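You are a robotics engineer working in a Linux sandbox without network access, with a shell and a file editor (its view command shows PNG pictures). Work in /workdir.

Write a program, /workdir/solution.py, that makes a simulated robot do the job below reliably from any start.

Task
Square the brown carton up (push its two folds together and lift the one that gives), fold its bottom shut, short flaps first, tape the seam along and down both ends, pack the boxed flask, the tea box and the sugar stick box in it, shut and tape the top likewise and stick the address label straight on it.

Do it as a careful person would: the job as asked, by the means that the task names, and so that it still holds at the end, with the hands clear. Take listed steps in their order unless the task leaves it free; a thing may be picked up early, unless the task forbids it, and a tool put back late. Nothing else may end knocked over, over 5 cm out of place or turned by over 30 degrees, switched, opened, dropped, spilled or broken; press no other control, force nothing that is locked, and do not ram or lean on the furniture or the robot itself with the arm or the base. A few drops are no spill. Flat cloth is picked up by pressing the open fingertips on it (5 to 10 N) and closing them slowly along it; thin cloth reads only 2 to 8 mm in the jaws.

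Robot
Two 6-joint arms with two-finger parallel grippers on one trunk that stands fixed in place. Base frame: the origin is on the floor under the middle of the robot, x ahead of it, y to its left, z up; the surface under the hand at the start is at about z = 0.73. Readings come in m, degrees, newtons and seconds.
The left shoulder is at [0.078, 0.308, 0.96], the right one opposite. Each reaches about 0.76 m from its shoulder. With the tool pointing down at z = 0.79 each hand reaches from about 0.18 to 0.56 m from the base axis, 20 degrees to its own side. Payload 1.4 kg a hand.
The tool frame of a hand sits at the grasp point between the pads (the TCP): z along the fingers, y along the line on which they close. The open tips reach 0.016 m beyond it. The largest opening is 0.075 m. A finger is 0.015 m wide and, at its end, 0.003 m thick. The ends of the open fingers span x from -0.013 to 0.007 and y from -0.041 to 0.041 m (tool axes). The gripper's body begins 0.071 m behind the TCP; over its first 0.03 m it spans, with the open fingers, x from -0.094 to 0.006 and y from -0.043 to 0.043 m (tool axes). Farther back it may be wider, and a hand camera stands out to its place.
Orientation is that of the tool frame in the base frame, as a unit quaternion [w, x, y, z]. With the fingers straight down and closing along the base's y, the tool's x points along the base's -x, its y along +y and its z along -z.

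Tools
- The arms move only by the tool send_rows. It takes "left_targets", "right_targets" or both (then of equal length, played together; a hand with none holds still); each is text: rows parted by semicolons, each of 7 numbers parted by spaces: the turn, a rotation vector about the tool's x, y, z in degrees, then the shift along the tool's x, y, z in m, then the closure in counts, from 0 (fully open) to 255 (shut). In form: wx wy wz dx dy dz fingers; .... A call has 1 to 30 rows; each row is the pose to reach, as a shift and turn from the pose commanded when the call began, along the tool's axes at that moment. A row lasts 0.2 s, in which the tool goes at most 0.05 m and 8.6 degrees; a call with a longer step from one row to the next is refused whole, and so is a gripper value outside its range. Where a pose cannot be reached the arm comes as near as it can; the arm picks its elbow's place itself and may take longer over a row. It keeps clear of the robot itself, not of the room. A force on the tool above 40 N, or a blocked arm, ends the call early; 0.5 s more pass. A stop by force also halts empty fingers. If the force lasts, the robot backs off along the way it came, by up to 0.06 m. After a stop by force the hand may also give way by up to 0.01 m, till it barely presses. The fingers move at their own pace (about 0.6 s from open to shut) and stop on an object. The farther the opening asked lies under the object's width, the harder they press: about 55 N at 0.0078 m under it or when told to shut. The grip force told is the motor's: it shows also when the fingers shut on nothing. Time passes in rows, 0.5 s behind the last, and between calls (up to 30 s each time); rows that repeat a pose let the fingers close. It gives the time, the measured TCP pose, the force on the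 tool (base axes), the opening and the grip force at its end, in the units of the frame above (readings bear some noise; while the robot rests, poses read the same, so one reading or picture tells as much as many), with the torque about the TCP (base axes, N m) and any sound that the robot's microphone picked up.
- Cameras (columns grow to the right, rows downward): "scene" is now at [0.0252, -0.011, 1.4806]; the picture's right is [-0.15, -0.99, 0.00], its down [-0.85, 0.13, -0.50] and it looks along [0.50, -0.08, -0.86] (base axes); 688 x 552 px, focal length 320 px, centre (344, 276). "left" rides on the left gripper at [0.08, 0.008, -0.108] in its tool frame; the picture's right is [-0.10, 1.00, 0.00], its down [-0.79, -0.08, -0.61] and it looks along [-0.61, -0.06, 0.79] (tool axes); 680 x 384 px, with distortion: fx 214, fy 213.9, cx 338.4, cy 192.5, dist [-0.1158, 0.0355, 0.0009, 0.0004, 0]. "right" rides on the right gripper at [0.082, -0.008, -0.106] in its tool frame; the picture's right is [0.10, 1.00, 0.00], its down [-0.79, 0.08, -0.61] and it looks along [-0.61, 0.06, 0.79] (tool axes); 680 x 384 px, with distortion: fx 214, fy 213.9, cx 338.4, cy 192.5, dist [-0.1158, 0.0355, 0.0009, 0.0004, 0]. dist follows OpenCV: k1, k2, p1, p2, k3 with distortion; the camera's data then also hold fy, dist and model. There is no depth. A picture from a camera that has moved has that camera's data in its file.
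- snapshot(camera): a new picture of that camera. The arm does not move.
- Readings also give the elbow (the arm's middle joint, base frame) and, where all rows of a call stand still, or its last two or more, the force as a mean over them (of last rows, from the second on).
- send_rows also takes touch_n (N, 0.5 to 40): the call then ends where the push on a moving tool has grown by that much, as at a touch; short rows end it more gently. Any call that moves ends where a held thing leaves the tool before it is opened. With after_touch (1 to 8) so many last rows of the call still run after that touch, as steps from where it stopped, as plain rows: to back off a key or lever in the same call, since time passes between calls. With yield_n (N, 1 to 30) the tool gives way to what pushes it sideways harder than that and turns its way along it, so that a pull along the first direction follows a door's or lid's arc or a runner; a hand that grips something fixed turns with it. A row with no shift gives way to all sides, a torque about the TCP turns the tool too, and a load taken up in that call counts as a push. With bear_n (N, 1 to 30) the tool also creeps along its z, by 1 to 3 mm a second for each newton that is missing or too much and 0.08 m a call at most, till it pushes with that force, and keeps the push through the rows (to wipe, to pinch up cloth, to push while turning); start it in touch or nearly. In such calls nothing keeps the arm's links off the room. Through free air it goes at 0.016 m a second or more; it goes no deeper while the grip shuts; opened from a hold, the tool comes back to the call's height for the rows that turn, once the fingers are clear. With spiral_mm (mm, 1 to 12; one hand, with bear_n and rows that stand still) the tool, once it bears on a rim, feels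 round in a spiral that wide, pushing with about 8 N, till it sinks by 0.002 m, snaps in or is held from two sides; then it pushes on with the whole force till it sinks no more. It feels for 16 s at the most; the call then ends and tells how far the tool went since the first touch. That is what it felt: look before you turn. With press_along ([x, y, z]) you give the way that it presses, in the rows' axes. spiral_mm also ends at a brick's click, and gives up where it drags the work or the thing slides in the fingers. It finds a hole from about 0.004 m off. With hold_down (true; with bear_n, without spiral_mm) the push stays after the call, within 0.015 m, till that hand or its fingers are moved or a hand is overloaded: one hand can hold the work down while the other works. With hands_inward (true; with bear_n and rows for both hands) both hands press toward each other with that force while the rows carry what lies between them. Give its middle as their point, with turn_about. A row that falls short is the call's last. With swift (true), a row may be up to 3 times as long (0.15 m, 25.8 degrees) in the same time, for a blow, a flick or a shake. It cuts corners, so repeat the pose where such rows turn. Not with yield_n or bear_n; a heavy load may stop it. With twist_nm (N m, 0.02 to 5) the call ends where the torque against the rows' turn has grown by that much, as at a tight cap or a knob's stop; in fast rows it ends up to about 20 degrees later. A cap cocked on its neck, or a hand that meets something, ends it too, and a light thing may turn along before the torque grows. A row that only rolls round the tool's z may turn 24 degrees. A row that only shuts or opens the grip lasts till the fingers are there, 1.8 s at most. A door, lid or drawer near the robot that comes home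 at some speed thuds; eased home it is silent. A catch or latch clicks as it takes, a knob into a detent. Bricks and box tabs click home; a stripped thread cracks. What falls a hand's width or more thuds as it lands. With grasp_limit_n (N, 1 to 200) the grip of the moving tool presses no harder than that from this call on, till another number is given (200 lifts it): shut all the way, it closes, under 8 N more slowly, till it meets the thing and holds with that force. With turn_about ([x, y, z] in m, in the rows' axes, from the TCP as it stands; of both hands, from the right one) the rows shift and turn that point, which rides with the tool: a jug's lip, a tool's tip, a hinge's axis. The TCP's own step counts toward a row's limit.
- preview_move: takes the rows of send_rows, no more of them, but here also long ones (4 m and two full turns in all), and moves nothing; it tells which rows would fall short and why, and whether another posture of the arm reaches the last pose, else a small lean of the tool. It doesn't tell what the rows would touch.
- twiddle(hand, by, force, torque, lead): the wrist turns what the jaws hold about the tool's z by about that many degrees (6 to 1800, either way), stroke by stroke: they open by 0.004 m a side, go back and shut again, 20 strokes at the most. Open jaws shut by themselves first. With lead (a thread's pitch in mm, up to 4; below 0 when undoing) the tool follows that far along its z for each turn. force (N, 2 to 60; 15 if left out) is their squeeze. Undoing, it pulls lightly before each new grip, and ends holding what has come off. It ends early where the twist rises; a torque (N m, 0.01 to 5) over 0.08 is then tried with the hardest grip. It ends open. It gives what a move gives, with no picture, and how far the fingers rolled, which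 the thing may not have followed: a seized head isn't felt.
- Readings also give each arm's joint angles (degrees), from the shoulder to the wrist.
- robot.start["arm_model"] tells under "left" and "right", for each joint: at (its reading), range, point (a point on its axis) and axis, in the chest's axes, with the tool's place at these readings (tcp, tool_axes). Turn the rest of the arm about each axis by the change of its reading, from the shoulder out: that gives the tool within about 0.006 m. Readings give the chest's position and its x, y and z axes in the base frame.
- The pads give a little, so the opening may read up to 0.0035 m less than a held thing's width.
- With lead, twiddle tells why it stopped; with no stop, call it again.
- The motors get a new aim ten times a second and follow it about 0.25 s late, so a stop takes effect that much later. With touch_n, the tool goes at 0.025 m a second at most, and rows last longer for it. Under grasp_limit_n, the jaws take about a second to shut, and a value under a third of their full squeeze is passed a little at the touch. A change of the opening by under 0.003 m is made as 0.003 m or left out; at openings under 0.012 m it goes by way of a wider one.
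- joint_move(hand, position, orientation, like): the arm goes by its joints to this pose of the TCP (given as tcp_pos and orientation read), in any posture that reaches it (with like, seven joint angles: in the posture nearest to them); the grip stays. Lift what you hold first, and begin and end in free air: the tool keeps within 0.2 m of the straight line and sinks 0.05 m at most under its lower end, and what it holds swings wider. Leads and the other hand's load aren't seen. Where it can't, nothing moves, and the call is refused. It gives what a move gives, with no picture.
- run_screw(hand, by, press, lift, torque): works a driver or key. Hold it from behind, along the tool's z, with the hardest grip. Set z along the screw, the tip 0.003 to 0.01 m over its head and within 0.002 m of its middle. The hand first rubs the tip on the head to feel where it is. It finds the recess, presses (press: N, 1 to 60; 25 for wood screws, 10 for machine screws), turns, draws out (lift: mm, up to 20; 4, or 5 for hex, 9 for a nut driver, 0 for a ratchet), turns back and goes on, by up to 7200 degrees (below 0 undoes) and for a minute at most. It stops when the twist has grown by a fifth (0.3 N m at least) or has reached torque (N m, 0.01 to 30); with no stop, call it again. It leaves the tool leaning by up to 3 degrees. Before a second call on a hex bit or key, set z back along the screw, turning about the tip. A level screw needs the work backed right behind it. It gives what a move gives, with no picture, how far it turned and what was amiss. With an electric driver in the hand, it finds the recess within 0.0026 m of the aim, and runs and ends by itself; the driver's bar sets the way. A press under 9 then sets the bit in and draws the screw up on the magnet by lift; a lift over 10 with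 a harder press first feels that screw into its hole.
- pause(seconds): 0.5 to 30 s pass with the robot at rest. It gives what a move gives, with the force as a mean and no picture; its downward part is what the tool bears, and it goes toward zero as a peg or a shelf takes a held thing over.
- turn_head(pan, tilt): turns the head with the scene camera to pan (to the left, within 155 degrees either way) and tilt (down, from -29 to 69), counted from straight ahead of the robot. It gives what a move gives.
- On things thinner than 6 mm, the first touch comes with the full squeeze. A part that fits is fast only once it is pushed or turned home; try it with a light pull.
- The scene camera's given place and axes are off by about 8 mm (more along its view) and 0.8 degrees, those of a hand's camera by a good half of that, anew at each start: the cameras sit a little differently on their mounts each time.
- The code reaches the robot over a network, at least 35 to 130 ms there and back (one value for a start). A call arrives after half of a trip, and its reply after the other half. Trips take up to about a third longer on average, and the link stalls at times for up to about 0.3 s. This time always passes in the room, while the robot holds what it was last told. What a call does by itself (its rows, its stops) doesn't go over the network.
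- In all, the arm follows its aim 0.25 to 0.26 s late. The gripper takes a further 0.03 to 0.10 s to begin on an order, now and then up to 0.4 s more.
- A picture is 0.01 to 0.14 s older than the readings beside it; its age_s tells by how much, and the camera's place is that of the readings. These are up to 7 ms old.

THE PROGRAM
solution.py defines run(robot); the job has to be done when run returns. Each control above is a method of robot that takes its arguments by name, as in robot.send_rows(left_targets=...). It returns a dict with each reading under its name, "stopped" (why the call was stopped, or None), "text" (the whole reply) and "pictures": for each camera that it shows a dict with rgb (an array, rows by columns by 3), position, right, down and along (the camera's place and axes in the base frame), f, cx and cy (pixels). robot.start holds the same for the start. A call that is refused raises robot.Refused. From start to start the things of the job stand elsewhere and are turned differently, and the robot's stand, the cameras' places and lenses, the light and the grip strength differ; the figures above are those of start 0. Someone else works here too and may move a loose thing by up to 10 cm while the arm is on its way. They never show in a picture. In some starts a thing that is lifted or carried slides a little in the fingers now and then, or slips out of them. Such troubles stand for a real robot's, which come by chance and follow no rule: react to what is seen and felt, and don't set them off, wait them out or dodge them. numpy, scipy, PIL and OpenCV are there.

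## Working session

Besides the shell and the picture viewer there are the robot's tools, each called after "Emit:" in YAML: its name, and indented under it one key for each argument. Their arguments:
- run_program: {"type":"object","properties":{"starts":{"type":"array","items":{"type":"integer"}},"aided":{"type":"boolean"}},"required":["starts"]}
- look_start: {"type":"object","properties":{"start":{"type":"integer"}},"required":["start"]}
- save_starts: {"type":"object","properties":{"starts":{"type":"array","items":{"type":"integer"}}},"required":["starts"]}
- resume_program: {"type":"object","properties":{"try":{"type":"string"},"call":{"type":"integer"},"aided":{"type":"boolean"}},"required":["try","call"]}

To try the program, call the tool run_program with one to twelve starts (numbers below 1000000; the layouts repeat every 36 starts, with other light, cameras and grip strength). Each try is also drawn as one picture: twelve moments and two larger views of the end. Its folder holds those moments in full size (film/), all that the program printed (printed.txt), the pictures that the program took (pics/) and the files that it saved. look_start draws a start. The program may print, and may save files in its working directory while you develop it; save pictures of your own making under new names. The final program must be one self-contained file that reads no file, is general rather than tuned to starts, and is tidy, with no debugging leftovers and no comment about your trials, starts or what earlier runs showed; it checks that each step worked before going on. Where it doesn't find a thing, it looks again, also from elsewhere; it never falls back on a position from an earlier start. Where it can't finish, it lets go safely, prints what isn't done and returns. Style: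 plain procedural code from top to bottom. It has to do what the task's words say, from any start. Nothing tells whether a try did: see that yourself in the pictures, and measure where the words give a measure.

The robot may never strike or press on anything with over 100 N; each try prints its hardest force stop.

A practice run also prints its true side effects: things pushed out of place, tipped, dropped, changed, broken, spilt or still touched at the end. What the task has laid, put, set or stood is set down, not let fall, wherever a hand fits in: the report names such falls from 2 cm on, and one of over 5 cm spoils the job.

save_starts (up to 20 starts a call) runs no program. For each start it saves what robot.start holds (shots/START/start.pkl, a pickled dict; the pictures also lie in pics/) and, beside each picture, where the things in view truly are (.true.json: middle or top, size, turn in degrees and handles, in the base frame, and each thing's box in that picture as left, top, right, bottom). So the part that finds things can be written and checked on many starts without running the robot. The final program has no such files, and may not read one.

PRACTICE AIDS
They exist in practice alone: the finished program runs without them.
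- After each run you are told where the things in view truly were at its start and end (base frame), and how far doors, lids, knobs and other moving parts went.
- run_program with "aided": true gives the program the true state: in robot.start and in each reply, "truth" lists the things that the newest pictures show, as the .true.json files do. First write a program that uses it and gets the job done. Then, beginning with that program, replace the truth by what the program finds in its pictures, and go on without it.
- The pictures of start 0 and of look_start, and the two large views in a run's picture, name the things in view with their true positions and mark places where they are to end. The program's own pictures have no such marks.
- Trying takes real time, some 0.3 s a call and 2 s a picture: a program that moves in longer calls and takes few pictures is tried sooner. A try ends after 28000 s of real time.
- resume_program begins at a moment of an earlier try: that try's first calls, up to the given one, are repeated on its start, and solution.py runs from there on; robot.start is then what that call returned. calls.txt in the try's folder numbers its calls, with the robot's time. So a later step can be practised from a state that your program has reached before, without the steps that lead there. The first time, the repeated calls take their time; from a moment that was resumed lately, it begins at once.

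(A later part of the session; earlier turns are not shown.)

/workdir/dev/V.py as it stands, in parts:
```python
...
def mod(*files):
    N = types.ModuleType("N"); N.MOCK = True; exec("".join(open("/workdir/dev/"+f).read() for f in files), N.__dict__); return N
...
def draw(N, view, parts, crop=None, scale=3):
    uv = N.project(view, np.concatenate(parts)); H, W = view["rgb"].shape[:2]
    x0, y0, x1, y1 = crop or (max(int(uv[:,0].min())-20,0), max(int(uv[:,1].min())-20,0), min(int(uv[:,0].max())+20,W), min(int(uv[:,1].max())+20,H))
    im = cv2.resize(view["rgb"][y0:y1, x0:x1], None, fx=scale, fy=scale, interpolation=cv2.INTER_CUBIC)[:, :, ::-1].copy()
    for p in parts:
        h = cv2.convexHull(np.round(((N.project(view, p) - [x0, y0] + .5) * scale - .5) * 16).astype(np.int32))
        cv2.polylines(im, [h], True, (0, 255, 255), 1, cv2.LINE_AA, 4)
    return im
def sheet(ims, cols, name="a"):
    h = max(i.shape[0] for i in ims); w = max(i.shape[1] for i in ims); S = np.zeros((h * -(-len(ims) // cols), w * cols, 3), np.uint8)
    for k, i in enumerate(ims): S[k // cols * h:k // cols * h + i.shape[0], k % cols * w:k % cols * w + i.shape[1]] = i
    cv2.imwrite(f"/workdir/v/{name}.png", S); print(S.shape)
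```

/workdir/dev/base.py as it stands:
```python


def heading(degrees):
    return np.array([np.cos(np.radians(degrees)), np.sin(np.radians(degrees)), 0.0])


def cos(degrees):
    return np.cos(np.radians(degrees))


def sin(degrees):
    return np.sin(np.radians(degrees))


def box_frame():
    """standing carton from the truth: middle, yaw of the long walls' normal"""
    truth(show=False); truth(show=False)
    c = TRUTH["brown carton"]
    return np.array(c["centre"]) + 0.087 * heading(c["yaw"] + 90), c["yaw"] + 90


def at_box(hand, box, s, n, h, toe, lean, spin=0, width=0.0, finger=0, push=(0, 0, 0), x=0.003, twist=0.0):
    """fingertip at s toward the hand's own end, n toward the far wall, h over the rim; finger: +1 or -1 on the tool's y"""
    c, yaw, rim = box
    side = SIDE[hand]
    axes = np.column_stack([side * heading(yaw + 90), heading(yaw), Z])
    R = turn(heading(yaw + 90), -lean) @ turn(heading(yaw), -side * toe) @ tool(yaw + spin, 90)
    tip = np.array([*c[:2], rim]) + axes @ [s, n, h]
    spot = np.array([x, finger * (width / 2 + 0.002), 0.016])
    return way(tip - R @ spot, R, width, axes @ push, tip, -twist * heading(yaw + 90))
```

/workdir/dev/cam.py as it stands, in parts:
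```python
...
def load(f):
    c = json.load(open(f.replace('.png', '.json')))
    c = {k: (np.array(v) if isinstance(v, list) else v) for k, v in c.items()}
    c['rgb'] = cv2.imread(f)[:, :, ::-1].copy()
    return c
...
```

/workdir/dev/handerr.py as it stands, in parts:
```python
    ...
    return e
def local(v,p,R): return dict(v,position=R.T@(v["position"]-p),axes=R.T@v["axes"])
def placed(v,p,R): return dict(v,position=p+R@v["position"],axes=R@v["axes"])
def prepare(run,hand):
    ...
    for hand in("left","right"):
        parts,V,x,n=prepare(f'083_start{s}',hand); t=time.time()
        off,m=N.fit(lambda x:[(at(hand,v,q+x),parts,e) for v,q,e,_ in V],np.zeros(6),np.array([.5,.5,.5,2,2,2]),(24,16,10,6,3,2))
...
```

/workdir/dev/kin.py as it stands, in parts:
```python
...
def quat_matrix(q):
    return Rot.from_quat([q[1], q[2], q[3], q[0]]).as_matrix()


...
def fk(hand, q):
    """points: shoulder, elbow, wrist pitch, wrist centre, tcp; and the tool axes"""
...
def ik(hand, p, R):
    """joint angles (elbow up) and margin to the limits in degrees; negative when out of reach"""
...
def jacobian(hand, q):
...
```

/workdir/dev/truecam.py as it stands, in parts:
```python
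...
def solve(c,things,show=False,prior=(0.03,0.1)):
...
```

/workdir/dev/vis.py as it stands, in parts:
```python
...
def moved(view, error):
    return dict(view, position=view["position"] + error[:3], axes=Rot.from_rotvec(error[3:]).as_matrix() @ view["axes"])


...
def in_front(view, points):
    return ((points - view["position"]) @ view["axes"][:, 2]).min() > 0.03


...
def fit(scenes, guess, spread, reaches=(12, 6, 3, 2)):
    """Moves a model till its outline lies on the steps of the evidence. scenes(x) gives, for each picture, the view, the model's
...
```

Emit:
run_program:
  starts: [0,9,19,22]
  aided: true

```text
start 0: the program ran to its end; ended at 142 s after 119 calls; force stops 0; side effects: wp tea is still touched; picture: runs/084_start0/film.png
truly, at the start (base frame, m): boxed flask middle [0.328, 0.045, 0.757], turned -90.0 degrees; brown carton inside top [0.408, -0.221, 0.818], turned -90.0 degrees; tea box middle [0.43, 0.172, 0.751], turned 1.0 degrees; sugar stick box middle [0.448, -0.028, 0.747], turned 0.0 degrees; address label middle [0.563, 0.06, 0.805], turned -90.0 degrees; brown carton left bottom flap middle [0.363, -0.186, 0.739], turned to 0.0 degrees (shut 90.0, open 0.0); brown carton front bottom flap middle [0.359, -0.221, 0.732], turned to 0.0 degrees (shut 90.0, open 0.0); brown carton left wall middle [0.453, -0.186, 0.739], turned to 2.0 degrees (shut 90.0, open 0.0); brown carton back bottom flap middle [0.361, -0.391, 0.742], turned to 0.0 degrees (shut 90.0, open 0.0); brown carton back wall middle [0.454, -0.391, 0.742], turned to 178.0 degrees (shut 90.0, open 0.0); brown carton left top flap middle [0.543, -0.185, 0.739], turned to 0.0 degrees (shut 90.0, open 0.0); brown carton front top flap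 middle [0.547, -0.22, 0.732], turned to 0.0 degrees (shut 90.0, open 0.0); brown carton back top flap middle [0.548, -0.39, 0.742], turned to 0.0 degrees (shut 90.0, open 0.0); label feeder middle [0.589, 0.06, 0.767], turned -90.0 degrees
truly, at the end (base frame, m): boxed flask middle [0.328, 0.045, 0.757], turned -90.0 degrees; brown carton inside top [0.408, -0.221, 0.818], turned -90.0 degrees; tea box middle [0.395, 0.01, 0.927], turned -118.0 degrees; sugar stick box middle [0.448, -0.028, 0.747], turned 0.0 degrees; address label middle [0.563, 0.06, 0.805], turned -90.0 degrees; label feeder middle [0.589, 0.06, 0.767], turned -90.0 degrees; brown carton left bottom flap middle [0.363, -0.186, 0.739], turned to 0.0 degrees (shut 90.0, open 0.0); brown carton left wall middle [0.453, -0.186, 0.739], turned to 2.0 degrees (shut 90.0, open 0.0); brown carton front bottom flap middle [0.359, -0.221, 0.732], turned to 0.0 degrees (shut 90.0, open 0.0); brown carton left top flap middle [0.543, -0.185, 0.739], turned to 0.0 degrees (shut 90.0, open 0.0); brown carton front top flap middle [0.547, -0.22, 0.732], turned to 0.0 degrees (shut 90.0, open 0.0); brown carton right bottom flap middle [0.365, -0.426, 0.735], turned to -0.0 degrees (shut 90.0, open 0.0); brown carton back bottom flap middle [0.361, -0.391, 0.742], turned to 0.0 degrees (shut 90.0, open 0.0); brown carton back wall middle [0.454, -0.391, 0.742], turned to 178.0 degrees (shut 90.0, open 0.0); red tape gun middle [0.492, -0.651, 0.759], turned 10.0 degrees
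truly, parts that move: brown carton left bottom flap turns from 90 (shut) to 0 (open) degrees: 0 at the start, 0 to 0 on the way, 0 at the end; brown carton front bottom flap turns from 90 (shut) to 0 (open) degrees: 0 at the start, 0 to 0 on the way, 0 at the end; brown carton left wall turns from 90 (shut) to 0 (open) degrees: 2 at the start, 2 to 2 on the way, 2 at the end; brown carton back bottom flap turns from 90 (shut) to 0 (open) degrees: 0 at the start, 0 to 0 on the way, 0 at the end; brown carton back wall turns from 90 (shut) to 0 (open) degrees: 178 at the start, 178 to 178 on the way, 178 at the end; brown carton left top flap turns from 90 (shut) to 0 (open) degrees: 0 at the start, 0 to 0 on the way, 0 at the end; brown carton front top flap turns from 90 (shut) to 0 (open) degrees: 0 at the start, 0 to 0 on the way, 0 at the end; brown carton back top flap turns from 90 (shut) to 0 (open) degrees: 0 at the start, 0 to 0 on the way, 0 at the end
grip tea box t=15.3 | l p=[0.428,0.173,0.763] e=[-3,1,-2] r=[0.3,-0.1,0.2] F=[-1,1,1] o=0.0509 
lifted t=16.7 | l p=[0.425,0.173,0.83] e=[-5,1,-5] r=[0.4,0.3,0.0] F=[2,0,-3] o=0.0509

start 9: the program ran to its end; ended at 147 s after 119 calls; force stops 0; side effects: wp tea is still touched; picture: runs/084_start9/film.png
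truly, at the start (base frame, m): boxed flask middle [0.378, 0.195, 0.757], turned -90.0 degrees; brown carton inside top [0.487, -0.056, 0.818], turned -95.0 degrees; tea box middle [0.504, 0.3, 0.751], turned 173.0 degrees; sugar stick box middle [0.498, 0.122, 0.747], turned 0.0 degrees; address label middle [0.613, 0.21, 0.805], turned -90.0 degrees; brown carton back bottom flap middle [0.422, -0.22, 0.742], turned to 0.0 degrees (shut 90.0, open 0.0); brown carton front bottom flap middle [0.438, -0.051, 0.732], turned to 0.0 degrees (shut 90.0, open 0.0); brown carton left bottom flap middle [0.445, -0.016, 0.739], turned to 0.0 degrees (shut 90.0, open 0.0); brown carton back wall middle [0.515, -0.229, 0.742], turned to 178.0 degrees (shut 90.0, open 0.0); brown carton left wall middle [0.535, -0.025, 0.739], turned to 2.0 degrees (shut 90.0, open 0.0); brown carton back top flap middle [0.609, -0.238, 0.742], turned to 0.0 degrees (shut 90.0, open 0.0); brown carton left top flap middle [0.624, -0.033, 0.739], turned to 0.0 degrees (shut 90.0, open 0.0); label feeder middle [0.639, 0.21, 0.767], turned -90.0 degrees
truly, at the end (base frame, m): boxed flask middle [0.378, 0.195, 0.757], turned -90.0 degrees; brown carton inside top [0.487, -0.056, 0.818], turned -95.0 degrees; tea box middle [0.398, 0.033, 0.919], turned 63.0 degrees; sugar stick box middle [0.498, 0.122, 0.747], turned 0.0 degrees; address label middle [0.613, 0.21, 0.805], turned -90.0 degrees; brown carton left bottom flap middle [0.445, -0.016, 0.739], turned to 0.0 degrees (shut 90.0, open 0.0); brown carton front bottom flap middle [0.438, -0.051, 0.732], turned to 0.0 degrees (shut 90.0, open 0.0); brown carton left wall middle [0.535, -0.025, 0.739], turned to 2.0 degrees (shut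 90.0, open 0.0); brown carton left top flap middle [0.624, -0.033, 0.739], turned to 0.0 degrees (shut 90.0, open 0.0); brown carton back bottom flap middle [0.422, -0.22, 0.742], turned to 0.0 degrees (shut 90.0, open 0.0); brown carton front top flap middle [0.625, -0.069, 0.732], turned to 0.0 degrees (shut 90.0, open 0.0); label feeder middle [0.639, 0.21, 0.767], turned -90.0 degrees; brown carton back wall middle [0.515, -0.229, 0.742], turned to 178.0 degrees (shut 90.0, open 0.0); brown carton right bottom flap middle [0.423, -0.255, 0.735], turned to -0.0 degrees (shut 90.0, open 0.0); brown carton right wall middle [0.512, -0.264, 0.735], turned to 2.0 degrees (shut 90.0, open 0.0); brown carton back top flap middle [0.609, -0.238, 0.742], turned to 0.0 degrees (shut 90.0, open 0.0)
truly, parts that move: brown carton back bottom flap turns from 90 (shut) to 0 (open) degrees: 0 at the start, 0 to 0 on the way, 0 at the end; brown carton front bottom flap turns from 90 (shut) to 0 (open) degrees: 0 at the start, 0 to 0 on the way, 0 at the end; brown carton left bottom flap turns from 90 (shut) to 0 (open) degrees: 0 at the start, 0 to 0 on the way, 0 at the end; brown carton back wall turns from 90 (shut) to 0 (open) degrees: 178 at the start, 178 to 178 on the way, 178 at the end; brown carton left wall turns from 90 (shut) to 0 (open) degrees: 2 at the start, 2 to 2 on the way, 2 at the end; brown carton back top flap turns from 90 (shut) to 0 (open) degrees: 0 at the start, 0 to 0 on the way, 0 at the end; brown carton left top flap turns from 90 (shut) to 0 (open) degrees: 0 at the start, 0 to 0 on the way, 0 at the end; brown carton front top flap turns from 90 (shut) to 0 (open) degrees: 0 at the start, 0 to 0 on the way, 0 at the end
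grip tea box t=17.1 | l p=[0.504,0.3,0.764] e=[0,0,-1] r=[-0.2,0.2,0.1] F=[-3,0,1] o=0.0513 
lifted t=18.7 | l p=[0.501,0.3,0.828] e=[-3,0,-7] r=[0.2,0.7,0.2] F=[-2,0,-2] o=0.0513

start 19: the program ran to its end; ended at 152 s after 119 calls; force stops 0; side effects: wp tea is still touched; picture: runs/084_start19/film.png
truly, at the start (base frame, m): brown carton middle [0.433, -0.255, 0.732], turned -88.0 degrees; boxed flask middle [0.329, 0.039, 0.757], turned -86.0 degrees; brown carton inside top [0.389, -0.257, 0.818], turned -88.0 degrees; tea box middle [0.446, 0.152, 0.751], turned 112.0 degrees; sugar stick box middle [0.445, -0.055, 0.747], turned 18.0 degrees; address label middle [0.581, -0.009, 0.805], turned -71.0 degrees; brown carton left bottom flap middle [0.342, -0.224, 0.739], turned to 0.0 degrees (shut 90.0, open 0.0); brown carton front bottom flap middle [0.34, -0.259, 0.732], turned to 0.0 degrees (shut 90.0, open 0.0); brown carton left wall middle [0.432, -0.22, 0.739], turned to 2.0 degrees (shut 90.0, open 0.0); brown carton back bottom flap middle [0.346, -0.429, 0.742], turned to 0.0 degrees (shut 90.0, open 0.0); brown carton back wall middle [0.44, -0.425, 0.742], turned to 178.0 degrees (shut 90.0, open 0.0); brown carton left top flap middle [0.522, -0.217, 0.739], turned to 0.0 degrees (shut 90.0, open 0.0); brown carton front top flap middle [0.527, -0.252, 0.732], turned to 0.0 degrees (shut 90.0, open 0.0); brown carton back top flap middle [0.534, -0.422, 0.742], turned to 0.0 degrees (shut 90.0, open 0.0); label feeder middle [0.605, -0.001, 0.767], turned -71.0 degrees
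truly, at the end (base frame, m): brown carton middle [0.433, -0.255, 0.732], turned -88.0 degrees; boxed flask middle [0.329, 0.039, 0.757], turned -86.0 degrees; brown carton inside top [0.389, -0.257, 0.818], turned -88.0 degrees; tea box middle [0.399, 0.023, 0.922], turned 63.0 degrees; sugar stick box middle [0.445, -0.055, 0.747], turned 18.0 degrees; address label middle [0.581, -0.009, 0.805], turned -71.0 degrees; label feeder middle [0.605, -0.001, 0.767], turned -71.0 degrees; brown carton left wall middle [0.432, -0.22, 0.739], turned to 2.0 degrees (shut 90.0, open 0.0); brown carton left bottom flap middle [0.342, -0.224, 0.739], turned to 0.0 degrees (shut 90.0, open 0.0); brown carton back bottom flap middle [0.346, -0.429, 0.742], turned to 0.0 degrees (shut 90.0, open 0.0); brown carton left top flap middle [0.522, -0.217, 0.739], turned to 0.0 degrees (shut 90.0, open 0.0); brown carton front bottom flap middle [0.34, -0.259, 0.732], turned to 0.0 degrees (shut 90.0, open 0.0); brown carton front top flap middle [0.527, -0.252, 0.732], turned to 0.0 degrees (shut 90.0, open 0.0); brown carton back wall middle [0.44, -0.425, 0.742], turned to 178.0 degrees (shut 90.0, open 0.0); brown carton back top flap middle [0.534, -0.422, 0.742], turned to 0.0 degrees (shut 90.0, open 0.0); red tape gun middle [0.524, -0.675, 0.759], turned 1.0 degrees
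truly, parts that move: brown carton left bottom flap turns from 90 (shut) to 0 (open) degrees: 0 at the start, 0 to 0 on the way, 0 at the end; brown carton front bottom flap turns from 90 (shut) to 0 (open) degrees: 0 at the start, 0 to 0 on the way, 0 at the end; brown carton left wall turns from 90 (shut) to 0 (open) degrees: 2 at the start, 2 to 2 on the way, 2 at the end; brown carton back bottom flap turns from 90 (shut) to 0 (open) degrees: 0 at the start, 0 to 0 on the way, 0 at the end; brown carton back wall turns from 90 (shut) to 0 (open) degrees: 178 at the start, 178 to 178 on the way, 178 at the end; brown carton left top flap turns from 90 (shut) to 0 (open) degrees: 0 at the start, 0 to 0 on the way, 0 at the end; brown carton front top flap turns from 90 (shut) to 0 (open) degrees: 0 at the start, 0 to 0 on the way, 0 at the end; brown carton back top flap turns from 90 (shut) to 0 (open) degrees: 0 at the start, 0 to 0 on the way, 0 at the end
grip tea box t=16.2 | l p=[0.445,0.154,0.762] e=[-1,2,-3] r=[-0.1,0.1,-0.5] F=[-1,0,0] o=0.0509 
lifted t=17.9 | l p=[0.445,0.154,0.829] e=[-1,2,-6] r=[0.2,0.5,-0.5] F=[0,1,-2] o=0.0509

start 22: the program ran to its end; ended at 150 s after 119 calls; force stops 0; side effects: wp tea is still touched; picture: runs/084_start22/film.png
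truly, at the start (base frame, m): brown carton middle [0.445, -0.163, 0.732], turned -85.0 degrees; boxed flask middle [0.38, 0.192, 0.757], turned -95.0 degrees; brown carton inside top [0.401, -0.167, 0.818], turned -85.0 degrees; tea box middle [0.498, 0.166, 0.751], turned -114.0 degrees; sugar stick box middle [0.627, 0.003, 0.747], turned 144.0 degrees; address label middle [0.614, 0.207, 0.805], turned -104.0 degrees; brown carton left bottom flap middle [0.353, -0.136, 0.739], turned to 0.0 degrees (shut 90.0, open 0.0); brown carton front bottom flap middle [0.352, -0.171, 0.732], turned to 0.0 degrees (shut 90.0, open 0.0); brown carton left wall middle [0.442, -0.128, 0.739], turned to 2.0 degrees (shut 90.0, open 0.0); brown carton back bottom flap middle [0.366, -0.34, 0.742], turned to 0.0 degrees (shut 90.0, open 0.0); brown carton left top flap middle [0.532, -0.12, 0.739], turned to 0.0 degrees (shut 90.0, open 0.0); brown carton back wall middle [0.459, -0.332, 0.742], turned to 178.0 degrees (shut 90.0, open 0.0); brown carton front top flap middle [0.539, -0.155, 0.732], turned to 0.0 degrees (shut 90.0, open 0.0); brown carton back top flap middle [0.553, -0.324, 0.742], turned to 0.0 degrees (shut 90.0, open 0.0)
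truly, at the end (base frame, m): brown carton middle [0.445, -0.163, 0.732], turned -85.0 degrees; boxed flask middle [0.38, 0.192, 0.757], turned -95.0 degrees; brown carton inside top [0.401, -0.167, 0.818], turned -85.0 degrees; tea box middle [0.401, 0.011, 0.922], turned 59.0 degrees; sugar stick box middle [0.627, 0.003, 0.747], turned 144.0 degrees; address label middle [0.614, 0.207, 0.805], turned -104.0 degrees; brown carton left wall middle [0.442, -0.128, 0.739], turned to 2.0 degrees (shut 90.0, open 0.0); brown carton left bottom flap middle [0.353, -0.136, 0.739], turned to 0.0 degrees (shut 90.0, open 0.0); brown carton left top flap middle [0.532, -0.12, 0.739], turned to 0.0 degrees (shut 90.0, open 0.0); brown carton front bottom flap middle [0.352, -0.171, 0.732], turned to 0.0 degrees (shut 90.0, open 0.0); brown carton front top flap middle [0.539, -0.155, 0.732], turned to 0.0 degrees (shut 90.0, open 0.0); label feeder middle [0.639, 0.201, 0.767], turned -104.0 degrees; brown carton right bottom flap middle [0.373, -0.375, 0.735], turned to -0.0 degrees (shut 90.0, open 0.0); brown carton back bottom flap middle [0.366, -0.34, 0.742], turned to 0.0 degrees (shut 90.0, open 0.0); brown carton back wall middle [0.459, -0.332, 0.742], turned to 178.0 degrees (shut 90.0, open 0.0); brown carton back top flap middle [0.553, -0.324, 0.742], turned to 0.0 degrees (shut 90.0, open 0.0)
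truly, parts that move: brown carton left bottom flap turns from 90 (shut) to 0 (open) degrees: 0 at the start, 0 to 0 on the way, 0 at the end; brown carton front bottom flap turns from 90 (shut) to 0 (open) degrees: 0 at the start, 0 to 0 on the way, 0 at the end; brown carton left wall turns from 90 (shut) to 0 (open) degrees: 2 at the start, 2 to 2 on the way, 2 at the end; brown carton back bottom flap turns from 90 (shut) to 0 (open) degrees: 0 at the start, 0 to 0 on the way, 0 at the end; brown carton left top flap turns from 90 (shut) to 0 (open) degrees: 0 at the start, 0 to 0 on the way, 0 at the end; brown carton back wall turns from 90 (shut) to 0 (open) degrees: 178 at the start, 178 to 178 on the way, 178 at the end; brown carton front top flap turns from 90 (shut) to 0 (open) degrees: 0 at the start, 0 to 0 on the way, 0 at the end; brown carton back top flap turns from 90 (shut) to 0 (open) degrees: 0 at the start, 0 to 0 on the way, 0 at the end
grip tea box t=16.4 | l p=[0.499,0.166,0.763] e=[1,0,-2] r=[-0.0,-0.1,0.0] F=[-1,0,0] o=0.0515 
lifted t=18.0 | l p=[0.496,0.166,0.828] e=[-2,1,-7] r=[0.2,0.5,0.0] F=[4,-1,-1] o=0.0515
```

```bash
cd /workdir/dev; cat > held.py <<'E'
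from V import *
import sys
N = mod("kin.py","base.py")
def get(run):
    D=pickle.load(open(f'../runs/{run}/data.pkl','rb')); out=[]
    for r,aim,seen in D:
        if not seen: continue
        p=np.array(r['left_tcp_pos']); R=N.quat_matrix(r['left_orientation']); q=N.ik('left',p,R)[0]; qa=N.ik('left',*aim)[0]
        out.append(dict(p=p,R=R,q=q,qa=qa,c=np.array(seen[0]['centre']),yaw=seen[0]['yaw'],tilt=seen[0]['tilt'],F=np.r_[r['left_wrist_force'],r['left_moment']],qr=np.array(r['left_joint angles'])))
    return out
if __name__=="__main__":
  D=get('084_start'+sys.argv[1]); print(len(D))
  for d in D[:int(sys.argv[2])]:
    J=N.jacobian('left',d['q']); 
    print(d['q'].round().astype(int),'lag',(d['qa']-d['q']).round(1),'dq',(d['qr'][:6]-d['q']).round(1)[[0,4,5]],'tool',(d['R'].T@(d['c']-d['p'])*1000).round().astype(int),'tau',(J.T@d['F']).round(1))
E
python held.py 9 36
```

```text
106
[ 28   9 135   2 117 -57] lag [-0.5  0.2 -0.1 -0.   0.1 -0. ] dq [  -0.1 -114.8  173.5] tool [ 7 -4 22] tau [-0.2  0.   0.3  0.2  0.1 -0. ]
[ 32   9 135   2 117 -57] lag [ 0.4 -0.  -0.2 -0.3  0.3 -0.2] dq [   0.  -114.4  173.2] tool [ 7 -4 21] tau [ 0.   0.5  0.1 -0.1 -0.1  0. ]
[ 27   9 135   2 117 -57] lag [-0.  -0.1 -0.2 -0.2  0.3 -0.1] dq [   0.  -114.4  173.3] tool [ 6 -4 20] tau [-0.4  0.7  1.5  0.7  0.1  0.1]
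[ 23   9 135   2 117 -57] lag [-0.4 -0.1 -0.2 -0.4  0.2 -0. ] dq [  -0.  -114.3  173.4] tool [ 6 -3 21] tau [-0.8  0.   1.   0.6  0.3  0.1]
[ 27   9 135   2 116 -57] lag [ 0.4 -0.1 -0.3 -0.1  0.5  0. ] dq [   0.  -114.4  173.3] tool [ 8 -4 21] tau [ 0.2  0.1 -0.3 -0.2 -0.2  0. ]
[ 27   9 134   3 125 -56] lag [ 0.2 -0.3  0.  -0.6  0.5 -0.3] dq [  -0.  -122.9  181.8] tool [ 5 -4 21] tau [-0.3 -0.   0.7  0.4  0.2  0.1]
[ 27   9 135   2 117 -57] lag [ 0.3 -0.2 -0.2 -0.1  0.3 -0.2] dq [   0.  -114.6  173.3] tool [ 7 -4 21] tau [-0.3  0.3  0.5  0.2  0.1  0. ]
[ 27   9 135   2 108 -57] lag [ 0.  -0.4 -0.4  0.4 -0.2 -0.1] dq [  -0.  -106.6  164.7] tool [10 -3 20] tau [-0.4  0.5  0.8  0.4  0.2  0. ]
[ 27   9 135   2 116 -57] lag [ 0.  -0.3 -0.4 -0.   0.8 -0.1] dq [  -0.  -114.1  172.9] tool [ 8 -4 21] tau [-0.5  0.2  0.9  0.4  0.1  0.1]
[ 27   9 135   2 116 -48] lag [ 0.  -0.3 -0.4 -0.   0.5  0.1] dq [  -0.  -114.5  164.4] tool [ 8 -3 21] tau [-0.7  0.6  1.5  0.7  0.2  0. ]
[ 27   9 135   2 117 -56] lag [ 0.  -0.2 -0.3 -0.   0.4 -0.3] dq [  -0.  -114.4  173.1] tool [ 8 -4 21] tau [ 0.3  0.  -0.2 -0.1 -0.2 -0. ]
[ 27   9 135   2 117 -65] lag [ 0.3 -0.2 -0.2 -0.1  0.4 -0.3] dq [  -0.  -114.4  182. ] tool [ 5 -5 21] tau [ 0.2  0.9  0.3 -0.  -0.4  0.1]
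[ 27   9 135   2 117 -57] lag [ 0.1 -0.2 -0.3 -0.1  0.3  0.3] dq [   0.  -114.5  173.7] tool [ 7 -4 21] tau [ 0.3  0.4  0.1 -0.  -0.3 -0. ]
[ 27   9 135  11 116 -57] lag [ 0.2 -0.2 -0.3 -0.   0.5 -0.1] dq [   0.  -105.5  173.1] tool [ 6 -3 20] tau [ 0.   0.5 -0.2 -0.4 -0.2  0.1]
[ 27   9 135   3 117 -57] lag [ 0.2  0.  -0.4 -0.6  0.4 -0.1] dq [   0.  -113.8  173.2] tool [ 6 -4 21] tau [ 0.1  0.2 -0.5 -0.3 -0.1 -0.1]
[ 27   9 135  -6 117 -57] lag [-0.   0.  -0.3 -0.5  0.2 -0.1] dq [   0.  -123.3  173.5] tool [ 8 -5 22] tau [ 0.3  0.  -0.5 -0.2 -0.2 -0. ]
[ 28   9 135   2 117 -56] lag [-0.2 -0.2 -0.3 -0.1  0.2 -0.3] dq [  -0.  -114.8  173.1] tool [ 7 -4 21] tau [-0.1 -0.3 -0.7 -0.3  0.1 -0.2]
[  29   38   67   65   75 -106] lag [ 0.4  0.3 -0.6  0.2 -0.2 -0. ] dq [ -0.   -9.2 180.7] tool [ 8 -8 13] tau [-0.   0.8  2.2  1.9  0.1  0.3]
[  34   38   66   66   74 -106] lag [ 0.4  0.  -0.1 -0.1  0.1 -0.1] dq [ -0.   -8.5 180.4] tool [  9 -10  13] tau [-0.2  0.4  0.9  0.7  0.1  0.1]
[  29   38   67   66   74 -106] lag [ 0.2  0.1 -0.5 -0.  -0.   0.1] dq [ -0.   -8.9 180.7] tool [ 7 -8 13] tau [ 0.1 -0.4 -1.5 -1.3  0.  -0.2]
[  25   38   66   66   75 -106] lag [-0.2  0.1 -0.3 -0.  -0.2  0.1] dq [  0.1  -9.  180.8] tool [ 6 -6 14] tau [ 0.1  0.1 -0.5 -0.6 -0.1 -0.1]
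[  29   38   66   66   75 -106] lag [ 0.1 -0.2 -0.4  0.  -0.2 -0.1] dq [ -0.1  -9.2 180.6] tool [ 9 -8 14] tau [-0.3  0.2 -0.8 -0.9  0.  -0.2]
[  29   38   67   66   83 -106] lag [ 0.2 -0.2 -0.5 -0.   0.4 -0. ] dq [ -0.  -17.6 189.2] tool [ 7 -9 16] tau [ 0.1 -0.2 -1.8 -1.7 -0.  -0.3]
[  29   38   67   65   75 -106] lag [ 0.1 -0.1 -0.9  0.5 -0.2 -0.3] dq [ -0.1  -9.4 180.4] tool [ 9 -9 13] tau [-0.1 -0.  -0.7 -0.7  0.1 -0.1]
[  30   38   66   65   66 -106] lag [-0.1 -0.2 -0.4  0.1 -0.5 -0.2] dq [ -0.   -0.4 171.8] tool [10 -8 11] tau [-0.3  0.9  0.8  0.3  0.2  0.1]
[  30   38   66   66   74 -106] lag [-0.1 -0.3 -0.1 -0.3 -0.  -0.2] dq [  0.   -8.8 180.4] tool [ 9 -9 13] tau [-0.  -0.3 -0.6 -0.5 -0.  -0.1]
[ 29  38  67  66  74 -97] lag [ 0.  -0.3 -0.5 -0.   0.   0. ] dq [ -0.   -8.9 171.6] tool [ 9 -7 13] tau [-0.1 -0.  -0.2 -0.2  0.  -0.1]
[  29   39   66   66   74 -106] lag [ 0.1 -0.4  0.1 -0.4 -0.  -0.2] dq [  0.   -8.7 180.4] tool [ 8 -8 13] tau [ 0.2  0.8  1.   0.6 -0.   0.1]
[  29   38   66   65   75 -115] lag [ 0.1 -0.3 -0.4  0.1 -0.1 -0.2] dq [ -0.1  -9.  189.4] tool [ 6 -9 14] tau [ 0.2  0.6  0.5  0.2 -0.1  0.1]
[  29   38   66   66   75 -106] lag [ 0.1 -0.3 -0.4 -0.1 -0.1 -0. ] dq [  0.   -8.8 180.6] tool [ 8 -9 13] tau [-0.2  1.1  1.3  0.7  0.1  0.1]
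[  30   38   67   74   74 -106] lag [-0.1 -0.2 -0.5  0.2  0.1  0.1] dq [ -0.    0.  180.4] tool [ 9 -7 12] tau [-0.4 -0.4 -1.3 -1.1  0.1 -0.2]
[  29   38   67   65   75 -106] lag [ 0.2  0.  -1.   0.2 -0.2 -0. ] dq [  0.   -9.2 180.7] tool [ 8 -8 13] tau [-0.1  0.5  0.8  0.6  0.   0.1]
[  29   38   67   57   75 -106] lag [ 0.3 -0.1 -0.8 -0.2 -0.2  0.1] dq [  0.  -18.1 180.9] tool [ 7 -9 14] tau [-0.   1.2  1.9  1.3 -0.   0.3]
[  29   38   67   65   74 -106] lag [ 0.1  0.1 -1.1  0.5 -0.   0.2] dq [  0.   -9.5 180.8] tool [ 9 -8 14] tau [-0.2 -0.7 -1.7 -1.4  0.  -0.2]
[  38   11  108   28   79 -106] lag [ 0.2 -0.8  0.5 -1.3  0.  -0.1] dq [  0.  -50.9 184.8] tool [  9 -13  16] tau [-0.2  0.1 -0.6 -0.5  0.1 -0.1]
[  43   11  109   28   79 -105] lag [ 0.1 -0.6  0.2 -0.9 -0.1 -0.3] dq [ -0.  -51.2 184.7] tool [  9 -15  15] tau [-0.1  0.6  0.6  0.3  0.   0. ]
```

```bash
cd /workdir/dev; cat > held2.py <<'E'
from held import *
def cv(A,b,groups,lam=1e-3):
    def sol(A,b): return np.linalg.solve(A.T@A+lam*np.eye(A.shape[1]),A.T@b)
    x=sol(A,b); r=b-A@x; rc=np.zeros_like(b)
    for g in set(groups):
        m=groups==g; rc[m]=b[m]-A[m]@sol(A[~m],b[~m])
    return x,r.std()*1000,rc.std()*1000
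for s in (0,9,19,22):
    D=get(f'084_start{s}'); 
    g=np.cumsum([0]+[np.abs(a['q']-b['q']).max()>11 for a,b in zip(D,D[1:])]); groups=np.repeat(g,3)
    b=np.concatenate([d['c']-d['p'] for d in D]); Js=[N.jacobian('left',d['q'])[:3] for d in D]
    def blk(f): return np.vstack([f(d,J) for d,J in zip(D,Js)])
    G=blk(lambda d,J:d['R']); OFF=blk(lambda d,J:J); BASE=blk(lambda d,J:np.eye(3))
    p0=np.array([.42,.08,.92])
    LIN=blk(lambda d,J:np.kron(np.eye(3),d['p']-p0))
    QUAD=blk(lambda d,J:np.kron(np.eye(3),np.outer(d['p']-p0,d['p']-p0)[np.triu_indices(3)]*5))
    GAIN=blk(lambda d,J:J*np.radians(d['q']-[28,25,90,40,90,0]))
    H=lambda n:blk(lambda d,J:np.hstack([J*np.sin(n*np.radians(d['q'])),J*np.cos(n*np.radians(d['q']))]))
    GRAV=blk(lambda d,J:J*J[2])
    ROT=blk(lambda d,J:np.kron(np.eye(3),d['R'].ravel())*.1)
    print('start',s,len(D),g.max()+1)
    for name,M in dict(g=[G],base=[G,BASE],off=[G,OFF],offbase=[G,OFF,BASE],offgrav=[G,OFF,GRAV],gain=[G,OFF,GAIN],h1=[G,OFF,H(1)],h2=[G,OFF,H(2)],lin=[G,BASE,LIN],quad=[G,BASE,LIN,QUAD],offlin=[G,OFF,BASE,LIN],offbasegrav=[G,OFF,BASE,GRAV]).items():
        x,r,rc=cv(np.hstack(M),b,groups); print('  %-12s %.1f %.1f'%(name,r,rc),(x[:3]*1000).round(),np.degrees(x[3:9]).round(1) if name.startswith('off') else '',(x[9:12]*1000).round() if 'offbase' in name else '')
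E
python held2.py
```

```text
start 0 106 14
  g            3.6 4.0 [-2.  2. 15.]  
  base         2.1 2.5 [ 3.  2. 20.]  
  off          1.9 2.6 [ 2.  1. 16.] [ 1.6 -0.5  1.1 -2.2  2.1 -0. ] 
  offbase      1.2 1.8 [ 2.  1. 20.] [ 0.3  0.2  0.7 -2.9  1.6 -0. ] [-9. -5.  5.]
  offgrav      1.5 2.2 [ 2.  1. 15.] [ 1.1 -3.2  2.9 -3.   0.8 -0. ] 
  gain         1.3 2.3 [2. 0. 6.]  
  h1           1.3 2.2 [3. 1. 6.]  
  h2           1.3 2.4 [3. 1. 6.]  
  lin          1.7 3.0 [ 2.  2. 17.]  
  quad         1.1 2.5 [ 2.  2. 17.]  
  offlin       1.0 1.8 [ 2.  1. 21.] [ 0.1  0.7  0.2 -3.   0.8 -0. ] 
  offbasegrav  1.1 1.8 [ 2.  1. 20.] [ 0.2 -0.3  0.4 -3.   1.3 -0. ] [-9. -4.  5.]
start 9 106 14
  g            5.1 5.6 [ 8. -3. 17.]  
  base         2.7 3.1 [ 1. -1.  9.]  
  off          2.0 2.6 [ 2.  1. 14.] [-2.   1.  -1.   2.7 -2.7 -0. ] 
  offbase      0.8 0.9 [1. 0. 8.] [-0.5  0.5  0.1  3.6 -2.4 -0. ] [14.  3. -0.]
  offgrav      1.5 2.0 [ 2.  0. 14.] [-1.7  2.2 -3.5  2.9 -2.2 -0. ] 
  gain         1.4 2.2 [ 1.  1. 16.]  
  h1           1.0 2.4 [ 0. -0. 16.]  
  h2           1.1 2.8 [ 1.  0. 16.]  
  lin          2.0 3.0 [ 1. -1. 12.]  
  quad         1.3 3.1 [ 2. -0. 13.]  
  offlin       0.6 0.7 [1. 0. 9.] [-0.4 -0.1  0.3  3.2 -2.3 -0. ] 
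  offbasegrav  0.7 0.8 [1. 0. 9.] [-0.6 -1.5  0.4  3.2 -2.6 -0. ] [14.  3. -4.]
start 19 106 14
  g            2.4 2.6 [ 2. -1. 17.]  
  base         2.0 2.3 [ 0.  0. 14.]  
  off          1.6 2.1 [ 0.  0. 15.] [ 0.3  0.2  0.3 -0.1  1.6 -0. ] 
  offbase      1.2 1.7 [-0.  0. 14.] [ 0.4 -0.   0.9  0.9  2.1 -0. ] [ 6. -5.  2.]
  offgrav      1.4 2.1 [-0. -0. 14.] [ 0.2  0.5 -1.4 -0.   1.3  0. ] 
  gain         1.2 1.8 [-0.  0.  7.]  
  h1           1.1 2.6 [-0. -0.  7.]  
  h2           1.1 2.8 [ 0. -0.  8.]  
  lin          1.2 1.8 [ 0.  0. 16.]  
  quad         1.1 2.2 [ 0.  0. 15.]  
  offlin       1.0 1.7 [-0.  0. 14.] [ 0.2  0.9  0.5  0.8  1.7 -0. ] 
  offbasegrav  1.2 1.8 [-0.  0. 14.] [ 0.3 -0.4  0.3  0.6  1.8 -0. ] [ 5. -4.  2.]
start 22 106 14
  g            3.1 3.6 [-1.  4. 20.]  
  base         2.5 3.0 [ 1.  5. 20.]  
  off          2.3 3.2 [ 1.  4. 20.] [ 1.6 -0.2  0.7 -1.1  2.3 -0. ] 
  offbase      2.0 3.4 [ 1.  4. 20.] [ 1.1 -0.4  0.7  0.   3.1 -0. ] [ 1. -7. -1.]
  offgrav      2.1 3.4 [ 1.  4. 18.] [ 1.4  0.2 -0.7 -0.8  2.  -0. ] 
  gain         2.0 3.6 [-0.  4. 10.]  
  h1           1.9 3.7 [ 0.  4. 10.]  
  h2           1.9 4.8 [ 1.  4. 11.]  
  lin          1.9 3.7 [ 2.  5. 22.]  
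  quad         1.4 3.7 [ 2.  5. 20.]  
  offlin       1.8 4.0 [ 2.  5. 21.] [ 0.5  1.7  0.1 -0.1  1.8 -0. ] 
  offbasegrav  2.0 3.5 [ 1.  4. 20.] [ 1.   0.1 -0.1 -0.1  2.8 -0. ] [ 1. -7.  1.]
```

```bash
cd /workdir/dev; cat > held3.py <<'E'
from held import *
from held2 import cv
E
sed -i 's/^for s in (0,9,19,22):/for s in (0,9,19,22) if __name__=="__main__" else ():/' held2.py; cat >> held3.py <<'E'
for s in (0,9,19,22):
    D=get(f'084_start{s}'); st=pickle.load(open(f'../shots/{s}/start.pkl','rb'))
    q0=N.ik('left',np.array(st['left_tcp_pos']),N.quat_matrix(st['left_orientation']))[0]; J0=N.jacobian('left',q0)[:3]
    g=np.cumsum([0]+[np.abs(a['q']-b['q']).max()>11 for a,b in zip(D,D[1:])]); groups=np.repeat(g,3)
    b=np.concatenate([d['c']-d['p'] for d in D]); Js=[N.jacobian('left',d['q'])[:3] for d in D]
    def blk(f): return np.vstack([f(d,J) for d,J in zip(D,Js)])
    # gravity torque of the hand: mass near wrist
    def grav(d):
        J=N.jacobian('left',d['q']); r=d['R']@[-0.04,0,-0.1]; return J.T@np.r_[N.Z,np.cross(r,N.Z)]
    G=blk(lambda d,J:d['R']); OFF=blk(lambda d,J:J); BASE=blk(lambda d,J:np.eye(3)); REL=blk(lambda d,J:J-J0)
    PLAY=blk(lambda d,J:(J*np.tanh(grav(d)/0.01))[:,3:5]); SAG=blk(lambda d,J:(J*grav(d))[:,1:5]*10)
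    LAG=blk(lambda d,J:(J*np.clip((d['qa']-d['q'])/.3,-1,1))[:,[0,4]])
    for name,M in dict(rel=[G,REL],offbase=[G,OFF,BASE],play=[G,OFF,BASE,PLAY],sag=[G,OFF,BASE,SAG],lag=[G,OFF,BASE,LAG]).items():
        A=np.hstack(M); x,r,rc=cv(A,b,groups,1e-4); print(s,'%-8s %.1f %.1f'%(name,r,rc),(x[:3]*1000).round(),np.degrees(x[3:8]).round(1),((x[9:12]+J0@x[3:9])*1000).round() if name!='rel' else '',np.degrees(x[12:]).round(2))
        if name=='offbase' and s in(22,0):
            res=(b-A@x).reshape(-1,3)
            for k in range(14): print('      ',k,D[list(g).index(k)]['q'].round().astype(int),(np.mean([d['R'].T@r for d,r,gg in zip(D,res,g) if gg==k],0)*1000).round(1),(res[g==k].mean(0)*1000).round(1),(res[g==k].std(0)*1000).round(1))
E
python held3.py
```

```text
0 rel      1.2 1.8 [ 2.  3. 19.] [ 0.5  0.3  1.  -3.2  1.3]  []
0 offbase  1.2 1.8 [ 2.  1. 20.] [ 0.3  0.2  0.7 -2.9  1.6] [-2.  2.  0.] []
       0 [ 28   9 135   2 117 -56] [-0.3  0.7 -2.4] [-1.  -0.6  2.2] [0.8 0.6 1. ]
       1 [  29   38   67   66   75 -106] [ 0.2 -0.8 -0.2] [-0.4  0.8 -0.1] [0.6 0.9 1.7]
       2 [  38   11  109   28   79 -106] [-0.4 -0.2 -0.1] [-0.5 -0.  -0. ] [0.6 0.8 0.3]
       3 [ 49  22 106  17 118  33] [1.  0.1 1.9] [ 0.6  0.1 -2.1] [0.5 0.7 0.4]
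       4 [ 18  -5 119  37  94 -83] [0.  0.3 0.7] [ 0.6 -0.1 -0.5] [0.3 0.7 0.4]
       5 [  6   2 116  54  66 -70] [0.3 1.4 0.5] [ 1.3  0.4 -0.6] [0.5 0.5 0.4]
       6 [ 43 -19 136  20 102 -37] [-0.1 -0.9  0.4] [-0.4 -0.5 -0.8] [0.3 0.2 0.4]
       7 [ 36  19 112   2 112 -31] [-0.3  0.5  1.5] [ 1.6 -0.1 -0.5] [0.5 0.7 0.5]
       8 [ 31  13 135 -12 112 -69] [-0.1  1.3  2.7] [ 2.9 -0.2 -0.8] [0.2 0.9 0.4]
       9 [ 20 -21 131  39 104  72] [ 0.2 -0.2  0. ] [ 0.  -0.3 -0. ] [0.3 0.4 0.2]
       10 [ 44 -14 131  29 120  37] [ 1.2 -0.2  0.9] [-0.3 -0.2 -1.5] [0.3 0.5 0.3]
       11 [ 44  -5 124  29 132  47] [1.2 0.1 1.3] [ 0.2  0.2 -1.7] [0.5 0.7 0.2]
       12 [  7   9 111  15  83  43] [-1.4 -0.6 -1. ] [0.4 0.6 1.7] [0.3 0.7 0.3]
       13 [ 37   9 110  28  71 -76] [-0.4 -0.7  0.2] [-0.8 -0.2 -0.3] [0.8 0.7 0.5]
0 play     1.2 1.9 [ 2.  1. 21.] [ 0.3  0.2  1.  -3.2  1.6] [-2.  2.  1.] [-0.15 -0.21]
0 sag      1.1 1.8 [ 2.  1. 16.] [ 0.1  0.6 -0.6 -2.8  0.9] [3. 4. 1.] [ 0.05 -0.52  1.62  2.03]
0 lag      1.2 1.8 [ 3.  1. 20.] [ 0.3  0.2  0.9 -2.9  1.6] [-3.  1.  1.] [-0.04 -0.17]
9 rel      0.8 1.0 [1. 5. 8.] [-0.4  0.5  0.4  3.2 -2.4]  []
9 offbase  0.8 0.9 [1. 0. 8.] [-0.5  0.5  0.1  3.7 -2.4] [-1.  5.  1.] []
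9 play     0.8 1.2 [1. 0. 8.] [-0.5  0.5  0.   3.3 -2.3] [0. 4. 1.] [-0.39  0.04]
9 sag      0.7 0.9 [1. 0. 8.] [-0.6 -0.9 -0.2  3.4 -2.6] [-1.  4.  4.] [-0.22 -0.22  0.36  0.81]
9 lag      0.8 0.9 [1. 0. 9.] [-0.5  0.5  0.1  3.6 -2.4] [-1.  5.  1.] [-0.05 -0.02]
19 rel      1.3 1.8 [-0. -3. 13.] [0.6 0.1 1.2 0.6 1.8]  []
19 offbase  1.2 1.7 [-0.  0. 14.] [ 0.4 -0.   0.9  0.9  2.1] [-2. -3. -0.] []
19 play     1.2 1.8 [-0.  0. 14.] [ 0.5 -0.   1.1  0.8  2.1] [-2. -3.  1.] [-0.03 -0.18]
19 sag      1.1 1.8 [-0.  0. 11.] [ 0.2  0.7 -0.8  0.8  1.4] [ 4. -0.  3.] [ 0.1  -0.65  1.56  1.76]
19 lag      1.2 1.7 [-0.  0. 14.] [ 0.4 -0.   1.   0.9  2.1] [-2. -3.  0.] [-0.03 -0.12]
22 rel      2.0 3.3 [ 1. -1. 19.] [ 1.4 -0.3  1.1 -0.2  2.7]  []
22 offbase  2.0 3.4 [ 1.  4. 20.] [ 1.1 -0.5  0.7  0.   3.1] [-3. -6. -0.] []
       0 [ 27   9 135   2 117 -57] [-1.5  0.6 -4.6] [-2.2 -2.1  3.8] [0.3 0.9 0.5]
       1 [  29   38   67   66   75 -106] [-0.6 -1.4 -0.7] [-1.4  0.8  0.4] [0.6 0.9 1.1]
       2 [  37   11  109   28   79 -106] [-1.8 -0.  -1.5] [-2.  -0.3  1.2] [0.6 0.9 0.5]
       3 [ 49  23 105  17 118  33] [ 2.  -0.2  3.6] [ 1.1 -0.4 -4. ] [0.7 0.7 0.3]
       4 [ 17  -5 118  38  93 -84] [2.4 0.8 2.1] [ 2.2  2.1 -1.5] [0.3 0.6 0.3]
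       5 [  6   2 116  54  66 -70] [1.3 2.  1. ] [ 1.8  1.2 -1.5] [0.3 0.6 0. ]
       6 [ 43 -19 136  19 103 -37] [ 0.3 -0.1  1.3] [ 0.7 -0.2 -1.2] [0.3 0.4 0.3]
       7 [ 37  19 111   3 112 -31] [1.7 1.  4.3] [ 3.4  1.5 -3. ] [0.7 1.1 0.2]
       8 [ 31  13 135 -12 111 -70] [2.4 1.6 4.8] [ 4.7  2.3 -2. ] [0.4 0.8 0.3]
       9 [ 20 -21 131  39 104  72] [ 0.6 -1.5  0.1] [ 0.8 -1.4  0.3] [0.2 0.7 0.3]
       10 [ 44 -14 131  29 119  36] [ 1.5 -0.9  1.8] [ 0.2 -0.8 -2.3] [0.6 0.6 0.3]
       11 [ 44  -4 124  29 132  47] [ 1.9 -0.7  3. ] [ 1.3 -0.4 -3.4] [0.5 0.7 0.3]
       12 [  7   9 111  15  83  43] [-2.   0.2 -0.1] [1.2 1.4 0.9] [0.2 1.  0.3]
       13 [ 37   9 111  28  71 -77] [1.3 0.7 1.1] [ 1.5  0.1 -1. ] [0.7 0.9 0.3]
22 play     2.0 3.4 [ 1.  4. 20.] [ 1.2 -0.5  0.9  0.4  3.1] [-5. -7.  0.] [ 0.48 -0.1 ]
22 sag      1.9 3.8 [ 1.  5. 17.] [ 0.9  0.3 -0.9 -0.2  2.2] [ 4. -1.  4.] [ 0.09 -0.77  2.1   1.23]
22 lag      2.0 3.4 [ 1.  4. 20.] [ 1.2 -0.5  0.8  0.   3.2] [-3. -6.  0.] [ 0.02 -0.14]
```

```bash
cd /workdir/dev
cat > handerr2.py <<'E'
from handerr import *
def at(hand,v,q,x,q0):
    P,R=N.fk(hand,np.array([q+x[:6],q0+x[:6],q0])); return placed(v,P[-1][0]-P[-1][1]+P[-1][2]+x[6:9],R[0])
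if __name__=="__main__":
  for s in sys.argv[1:]:
    ims=[]; st=pickle.load(open(f'../shots/{s}/start.pkl','rb'))
    for hand in("left","right"):
        q0=N.ik(hand,np.array(st[hand+'_tcp_pos']),N.quat_matrix(st[hand+'_orientation']))[0]
        parts,V,x,n=prepare(f'083_start{s}',hand); t=time.time()
        off,m=N.fit(lambda x:[(at(hand,N.moved(v,np.r_[0,0,0,x[9:]]),q,x,q0),parts,e) for v,q,e,_ in V],np.zeros(12),np.array([.3,.3,.3,1,1,1,.001,.001,.001,.003,.003,.003]),(24,16,10,6,3,2))
        print(s,hand,"mount",(x[:3]*1000).round(),n,"off",off[:6].round(1),(off[6:9]*1000).round(),np.degrees(off[9:]).round(1),m,round(time.time()-t,1))
        line=""
        for k,(v,q,e,last) in enumerate(V):
            w=at(hand,N.moved(v,np.r_[0,0,0,off[9:]]),q,off,q0)
            y,n=N.fit(lambda x:[(N.moved(w,x),parts,e)],np.zeros(6),np.r_[np.full(3,.002),np.full(3,.006)],(6,3,2))
            P,R=N.fk(hand,q); tip=P[-1]+R@[-.003,0,.016]; true=w["position"]+y[:3]+Rot.from_rotvec(y[3:]).apply(tip-w["position"])
            line+=" %d%s"%(n,str(((true-tip)*1000).round().astype(int).tolist()).replace(" ",""))
            ims.append(draw(N,w,[p for p in parts if N.in_front(w,p)],(0,0,680,384),1))
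        print("    ",line)
    sheet([cv2.resize(i,None,fx=.6,fy=.6) for i in ims],4,"h"+s)
E
python handerr2.py 0 3 9 19 27
```

```text
0 left mount [ 3. -1. -2.] 216 off [ 0.4 -0.9  1.  -2.3  0.9 -0.6] [-0.  3. -1.] [-0.5 -0.3  1.9] 1146 0.8
      299[-1,1,3] 251[-2,0,2] 178[-2,-2,3] 0[0,0,0] 272[-1,2,1] 207[-2,4,-1] 247[-4,-1,4]
0 right mount [ -1.   3. -11.] 164 off [-0.5 -2.5  2.1 -2.2  1.4 -1.9] [-4.  0.  4.] [ 0.4  0.2 -1.8] 1167 0.8
      291[-1,-5,-1] 214[-3,-3,0] 253[1,0,-10] 219[4,-2,0] 270[1,12,-5] 182[-13,4,-10] 205[-3,-7,3]
(920, 1632, 3)
3 left mount [  2.  -3. -10.] 175 off [-0.7 -2.   1.9  3.4 -0.6 -1.4] [ -2. -12.  -2.] [ 0.8 -0.3  0.5] 1141 0.7
      437[0,0,0] 239[-1,2,1] 289[0,1,-1] 0[0,0,0] 143[1,12,5] 141[-2,3,7] 74[-5,3,1]
3 right mount [ 3. -1. -1.] 208 off [-0.5  3.1  2.  -4.2 -1.1  1.6] [13.  3.  7.] [ 2.7  0.1 -7.2] 1136 0.9
      312[-3,-4,-8] 251[-6,6,-2] 226[3,25,-2] 241[-4,2,3] 227[3,13,-2] 177[-3,14,1] 164[0,-3,-3]
(920, 1632, 3)
9 left mount [5. 7. 0.] 212 off [-0.4 -2.1  2.6  2.5  0.  -0.7] [-5.  7. -2.] [-0.2 -0.4  0.6] 1034 0.8
      267[2,-1,-1] 266[-1,2,1] 259[3,-6,-8] 0[0,0,0] 138[-1,-3,-2] 237[1,1,4] 125[-3,-7,-4]
9 right mount [-1. -7. -0.] 197 off [-0.5 -0.2  0.6  2.1 -2.6 -0.7] [  0. -14.   2.] [ 0.4  0.2 -0.5] 923 0.9
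      129[-7,1,3] 217[-5,-1,-1] 163[-7,12,-9] 173[1,-6,-1] 200[1,13,0] 213[-5,21,-9] 162[-6,0,3]
(920, 1632, 3)
19 left mount [-3.  2. -3.] 214 off [ 0.   0.9 -0.6  0.6  0.8 -0.1] [-1.  7.  2.] [-1.  -0.1  1.4] 1048 0.9
      304[0,0,1] 246[-1,1,1] 187[-1,-8,6] 123[2,-16,11] 146[-1,6,2] 214[-2,0,-1] 226[-3,0,2]
19 right mount [-7.  3.  9.] 259 off [-0.5 -1.   2.6  0.4  0.8  0.6] [0. 0. 6.] [ 1.2  0.6 -1.5] 1232 1.0
      337[-2,-2,-2] 225[-3,5,-5] 317[0,-2,-6] 156[4,-1,4] 238[-3,5,-2] 185[-5,8,-3] 220[-5,-4,6]
(920, 1632, 3)
27 left mount [ 2. -1. -7.] 193 off [ 0.3 -3.4  3.1  4.   0.8  1.9] [ -3. -18.  -2.] [-0.   0.2  1.2] 1059 0.9
      337[0,0,1] 238[-1,2,0] 232[0,0,0] 121[-8,10,1] 168[-2,8,1] 97[3,-2,6] 167[-7,-4,0]
27 right mount [  1.  -1. -10.] 162 off [ 0.6 -0.   0.2 -1.7  0.8  1.1] [ 1. -0.  8.] [ 0.1  0.1 -1.5] 1162 0.9
      196[-4,-3,-5] 246[0,3,-1] 198[-2,-1,8] 171[-8,-1,-1] 263[-11,11,-5] 182[7,6,13] 223[1,-7,-1]
(920, 1632, 3)
```

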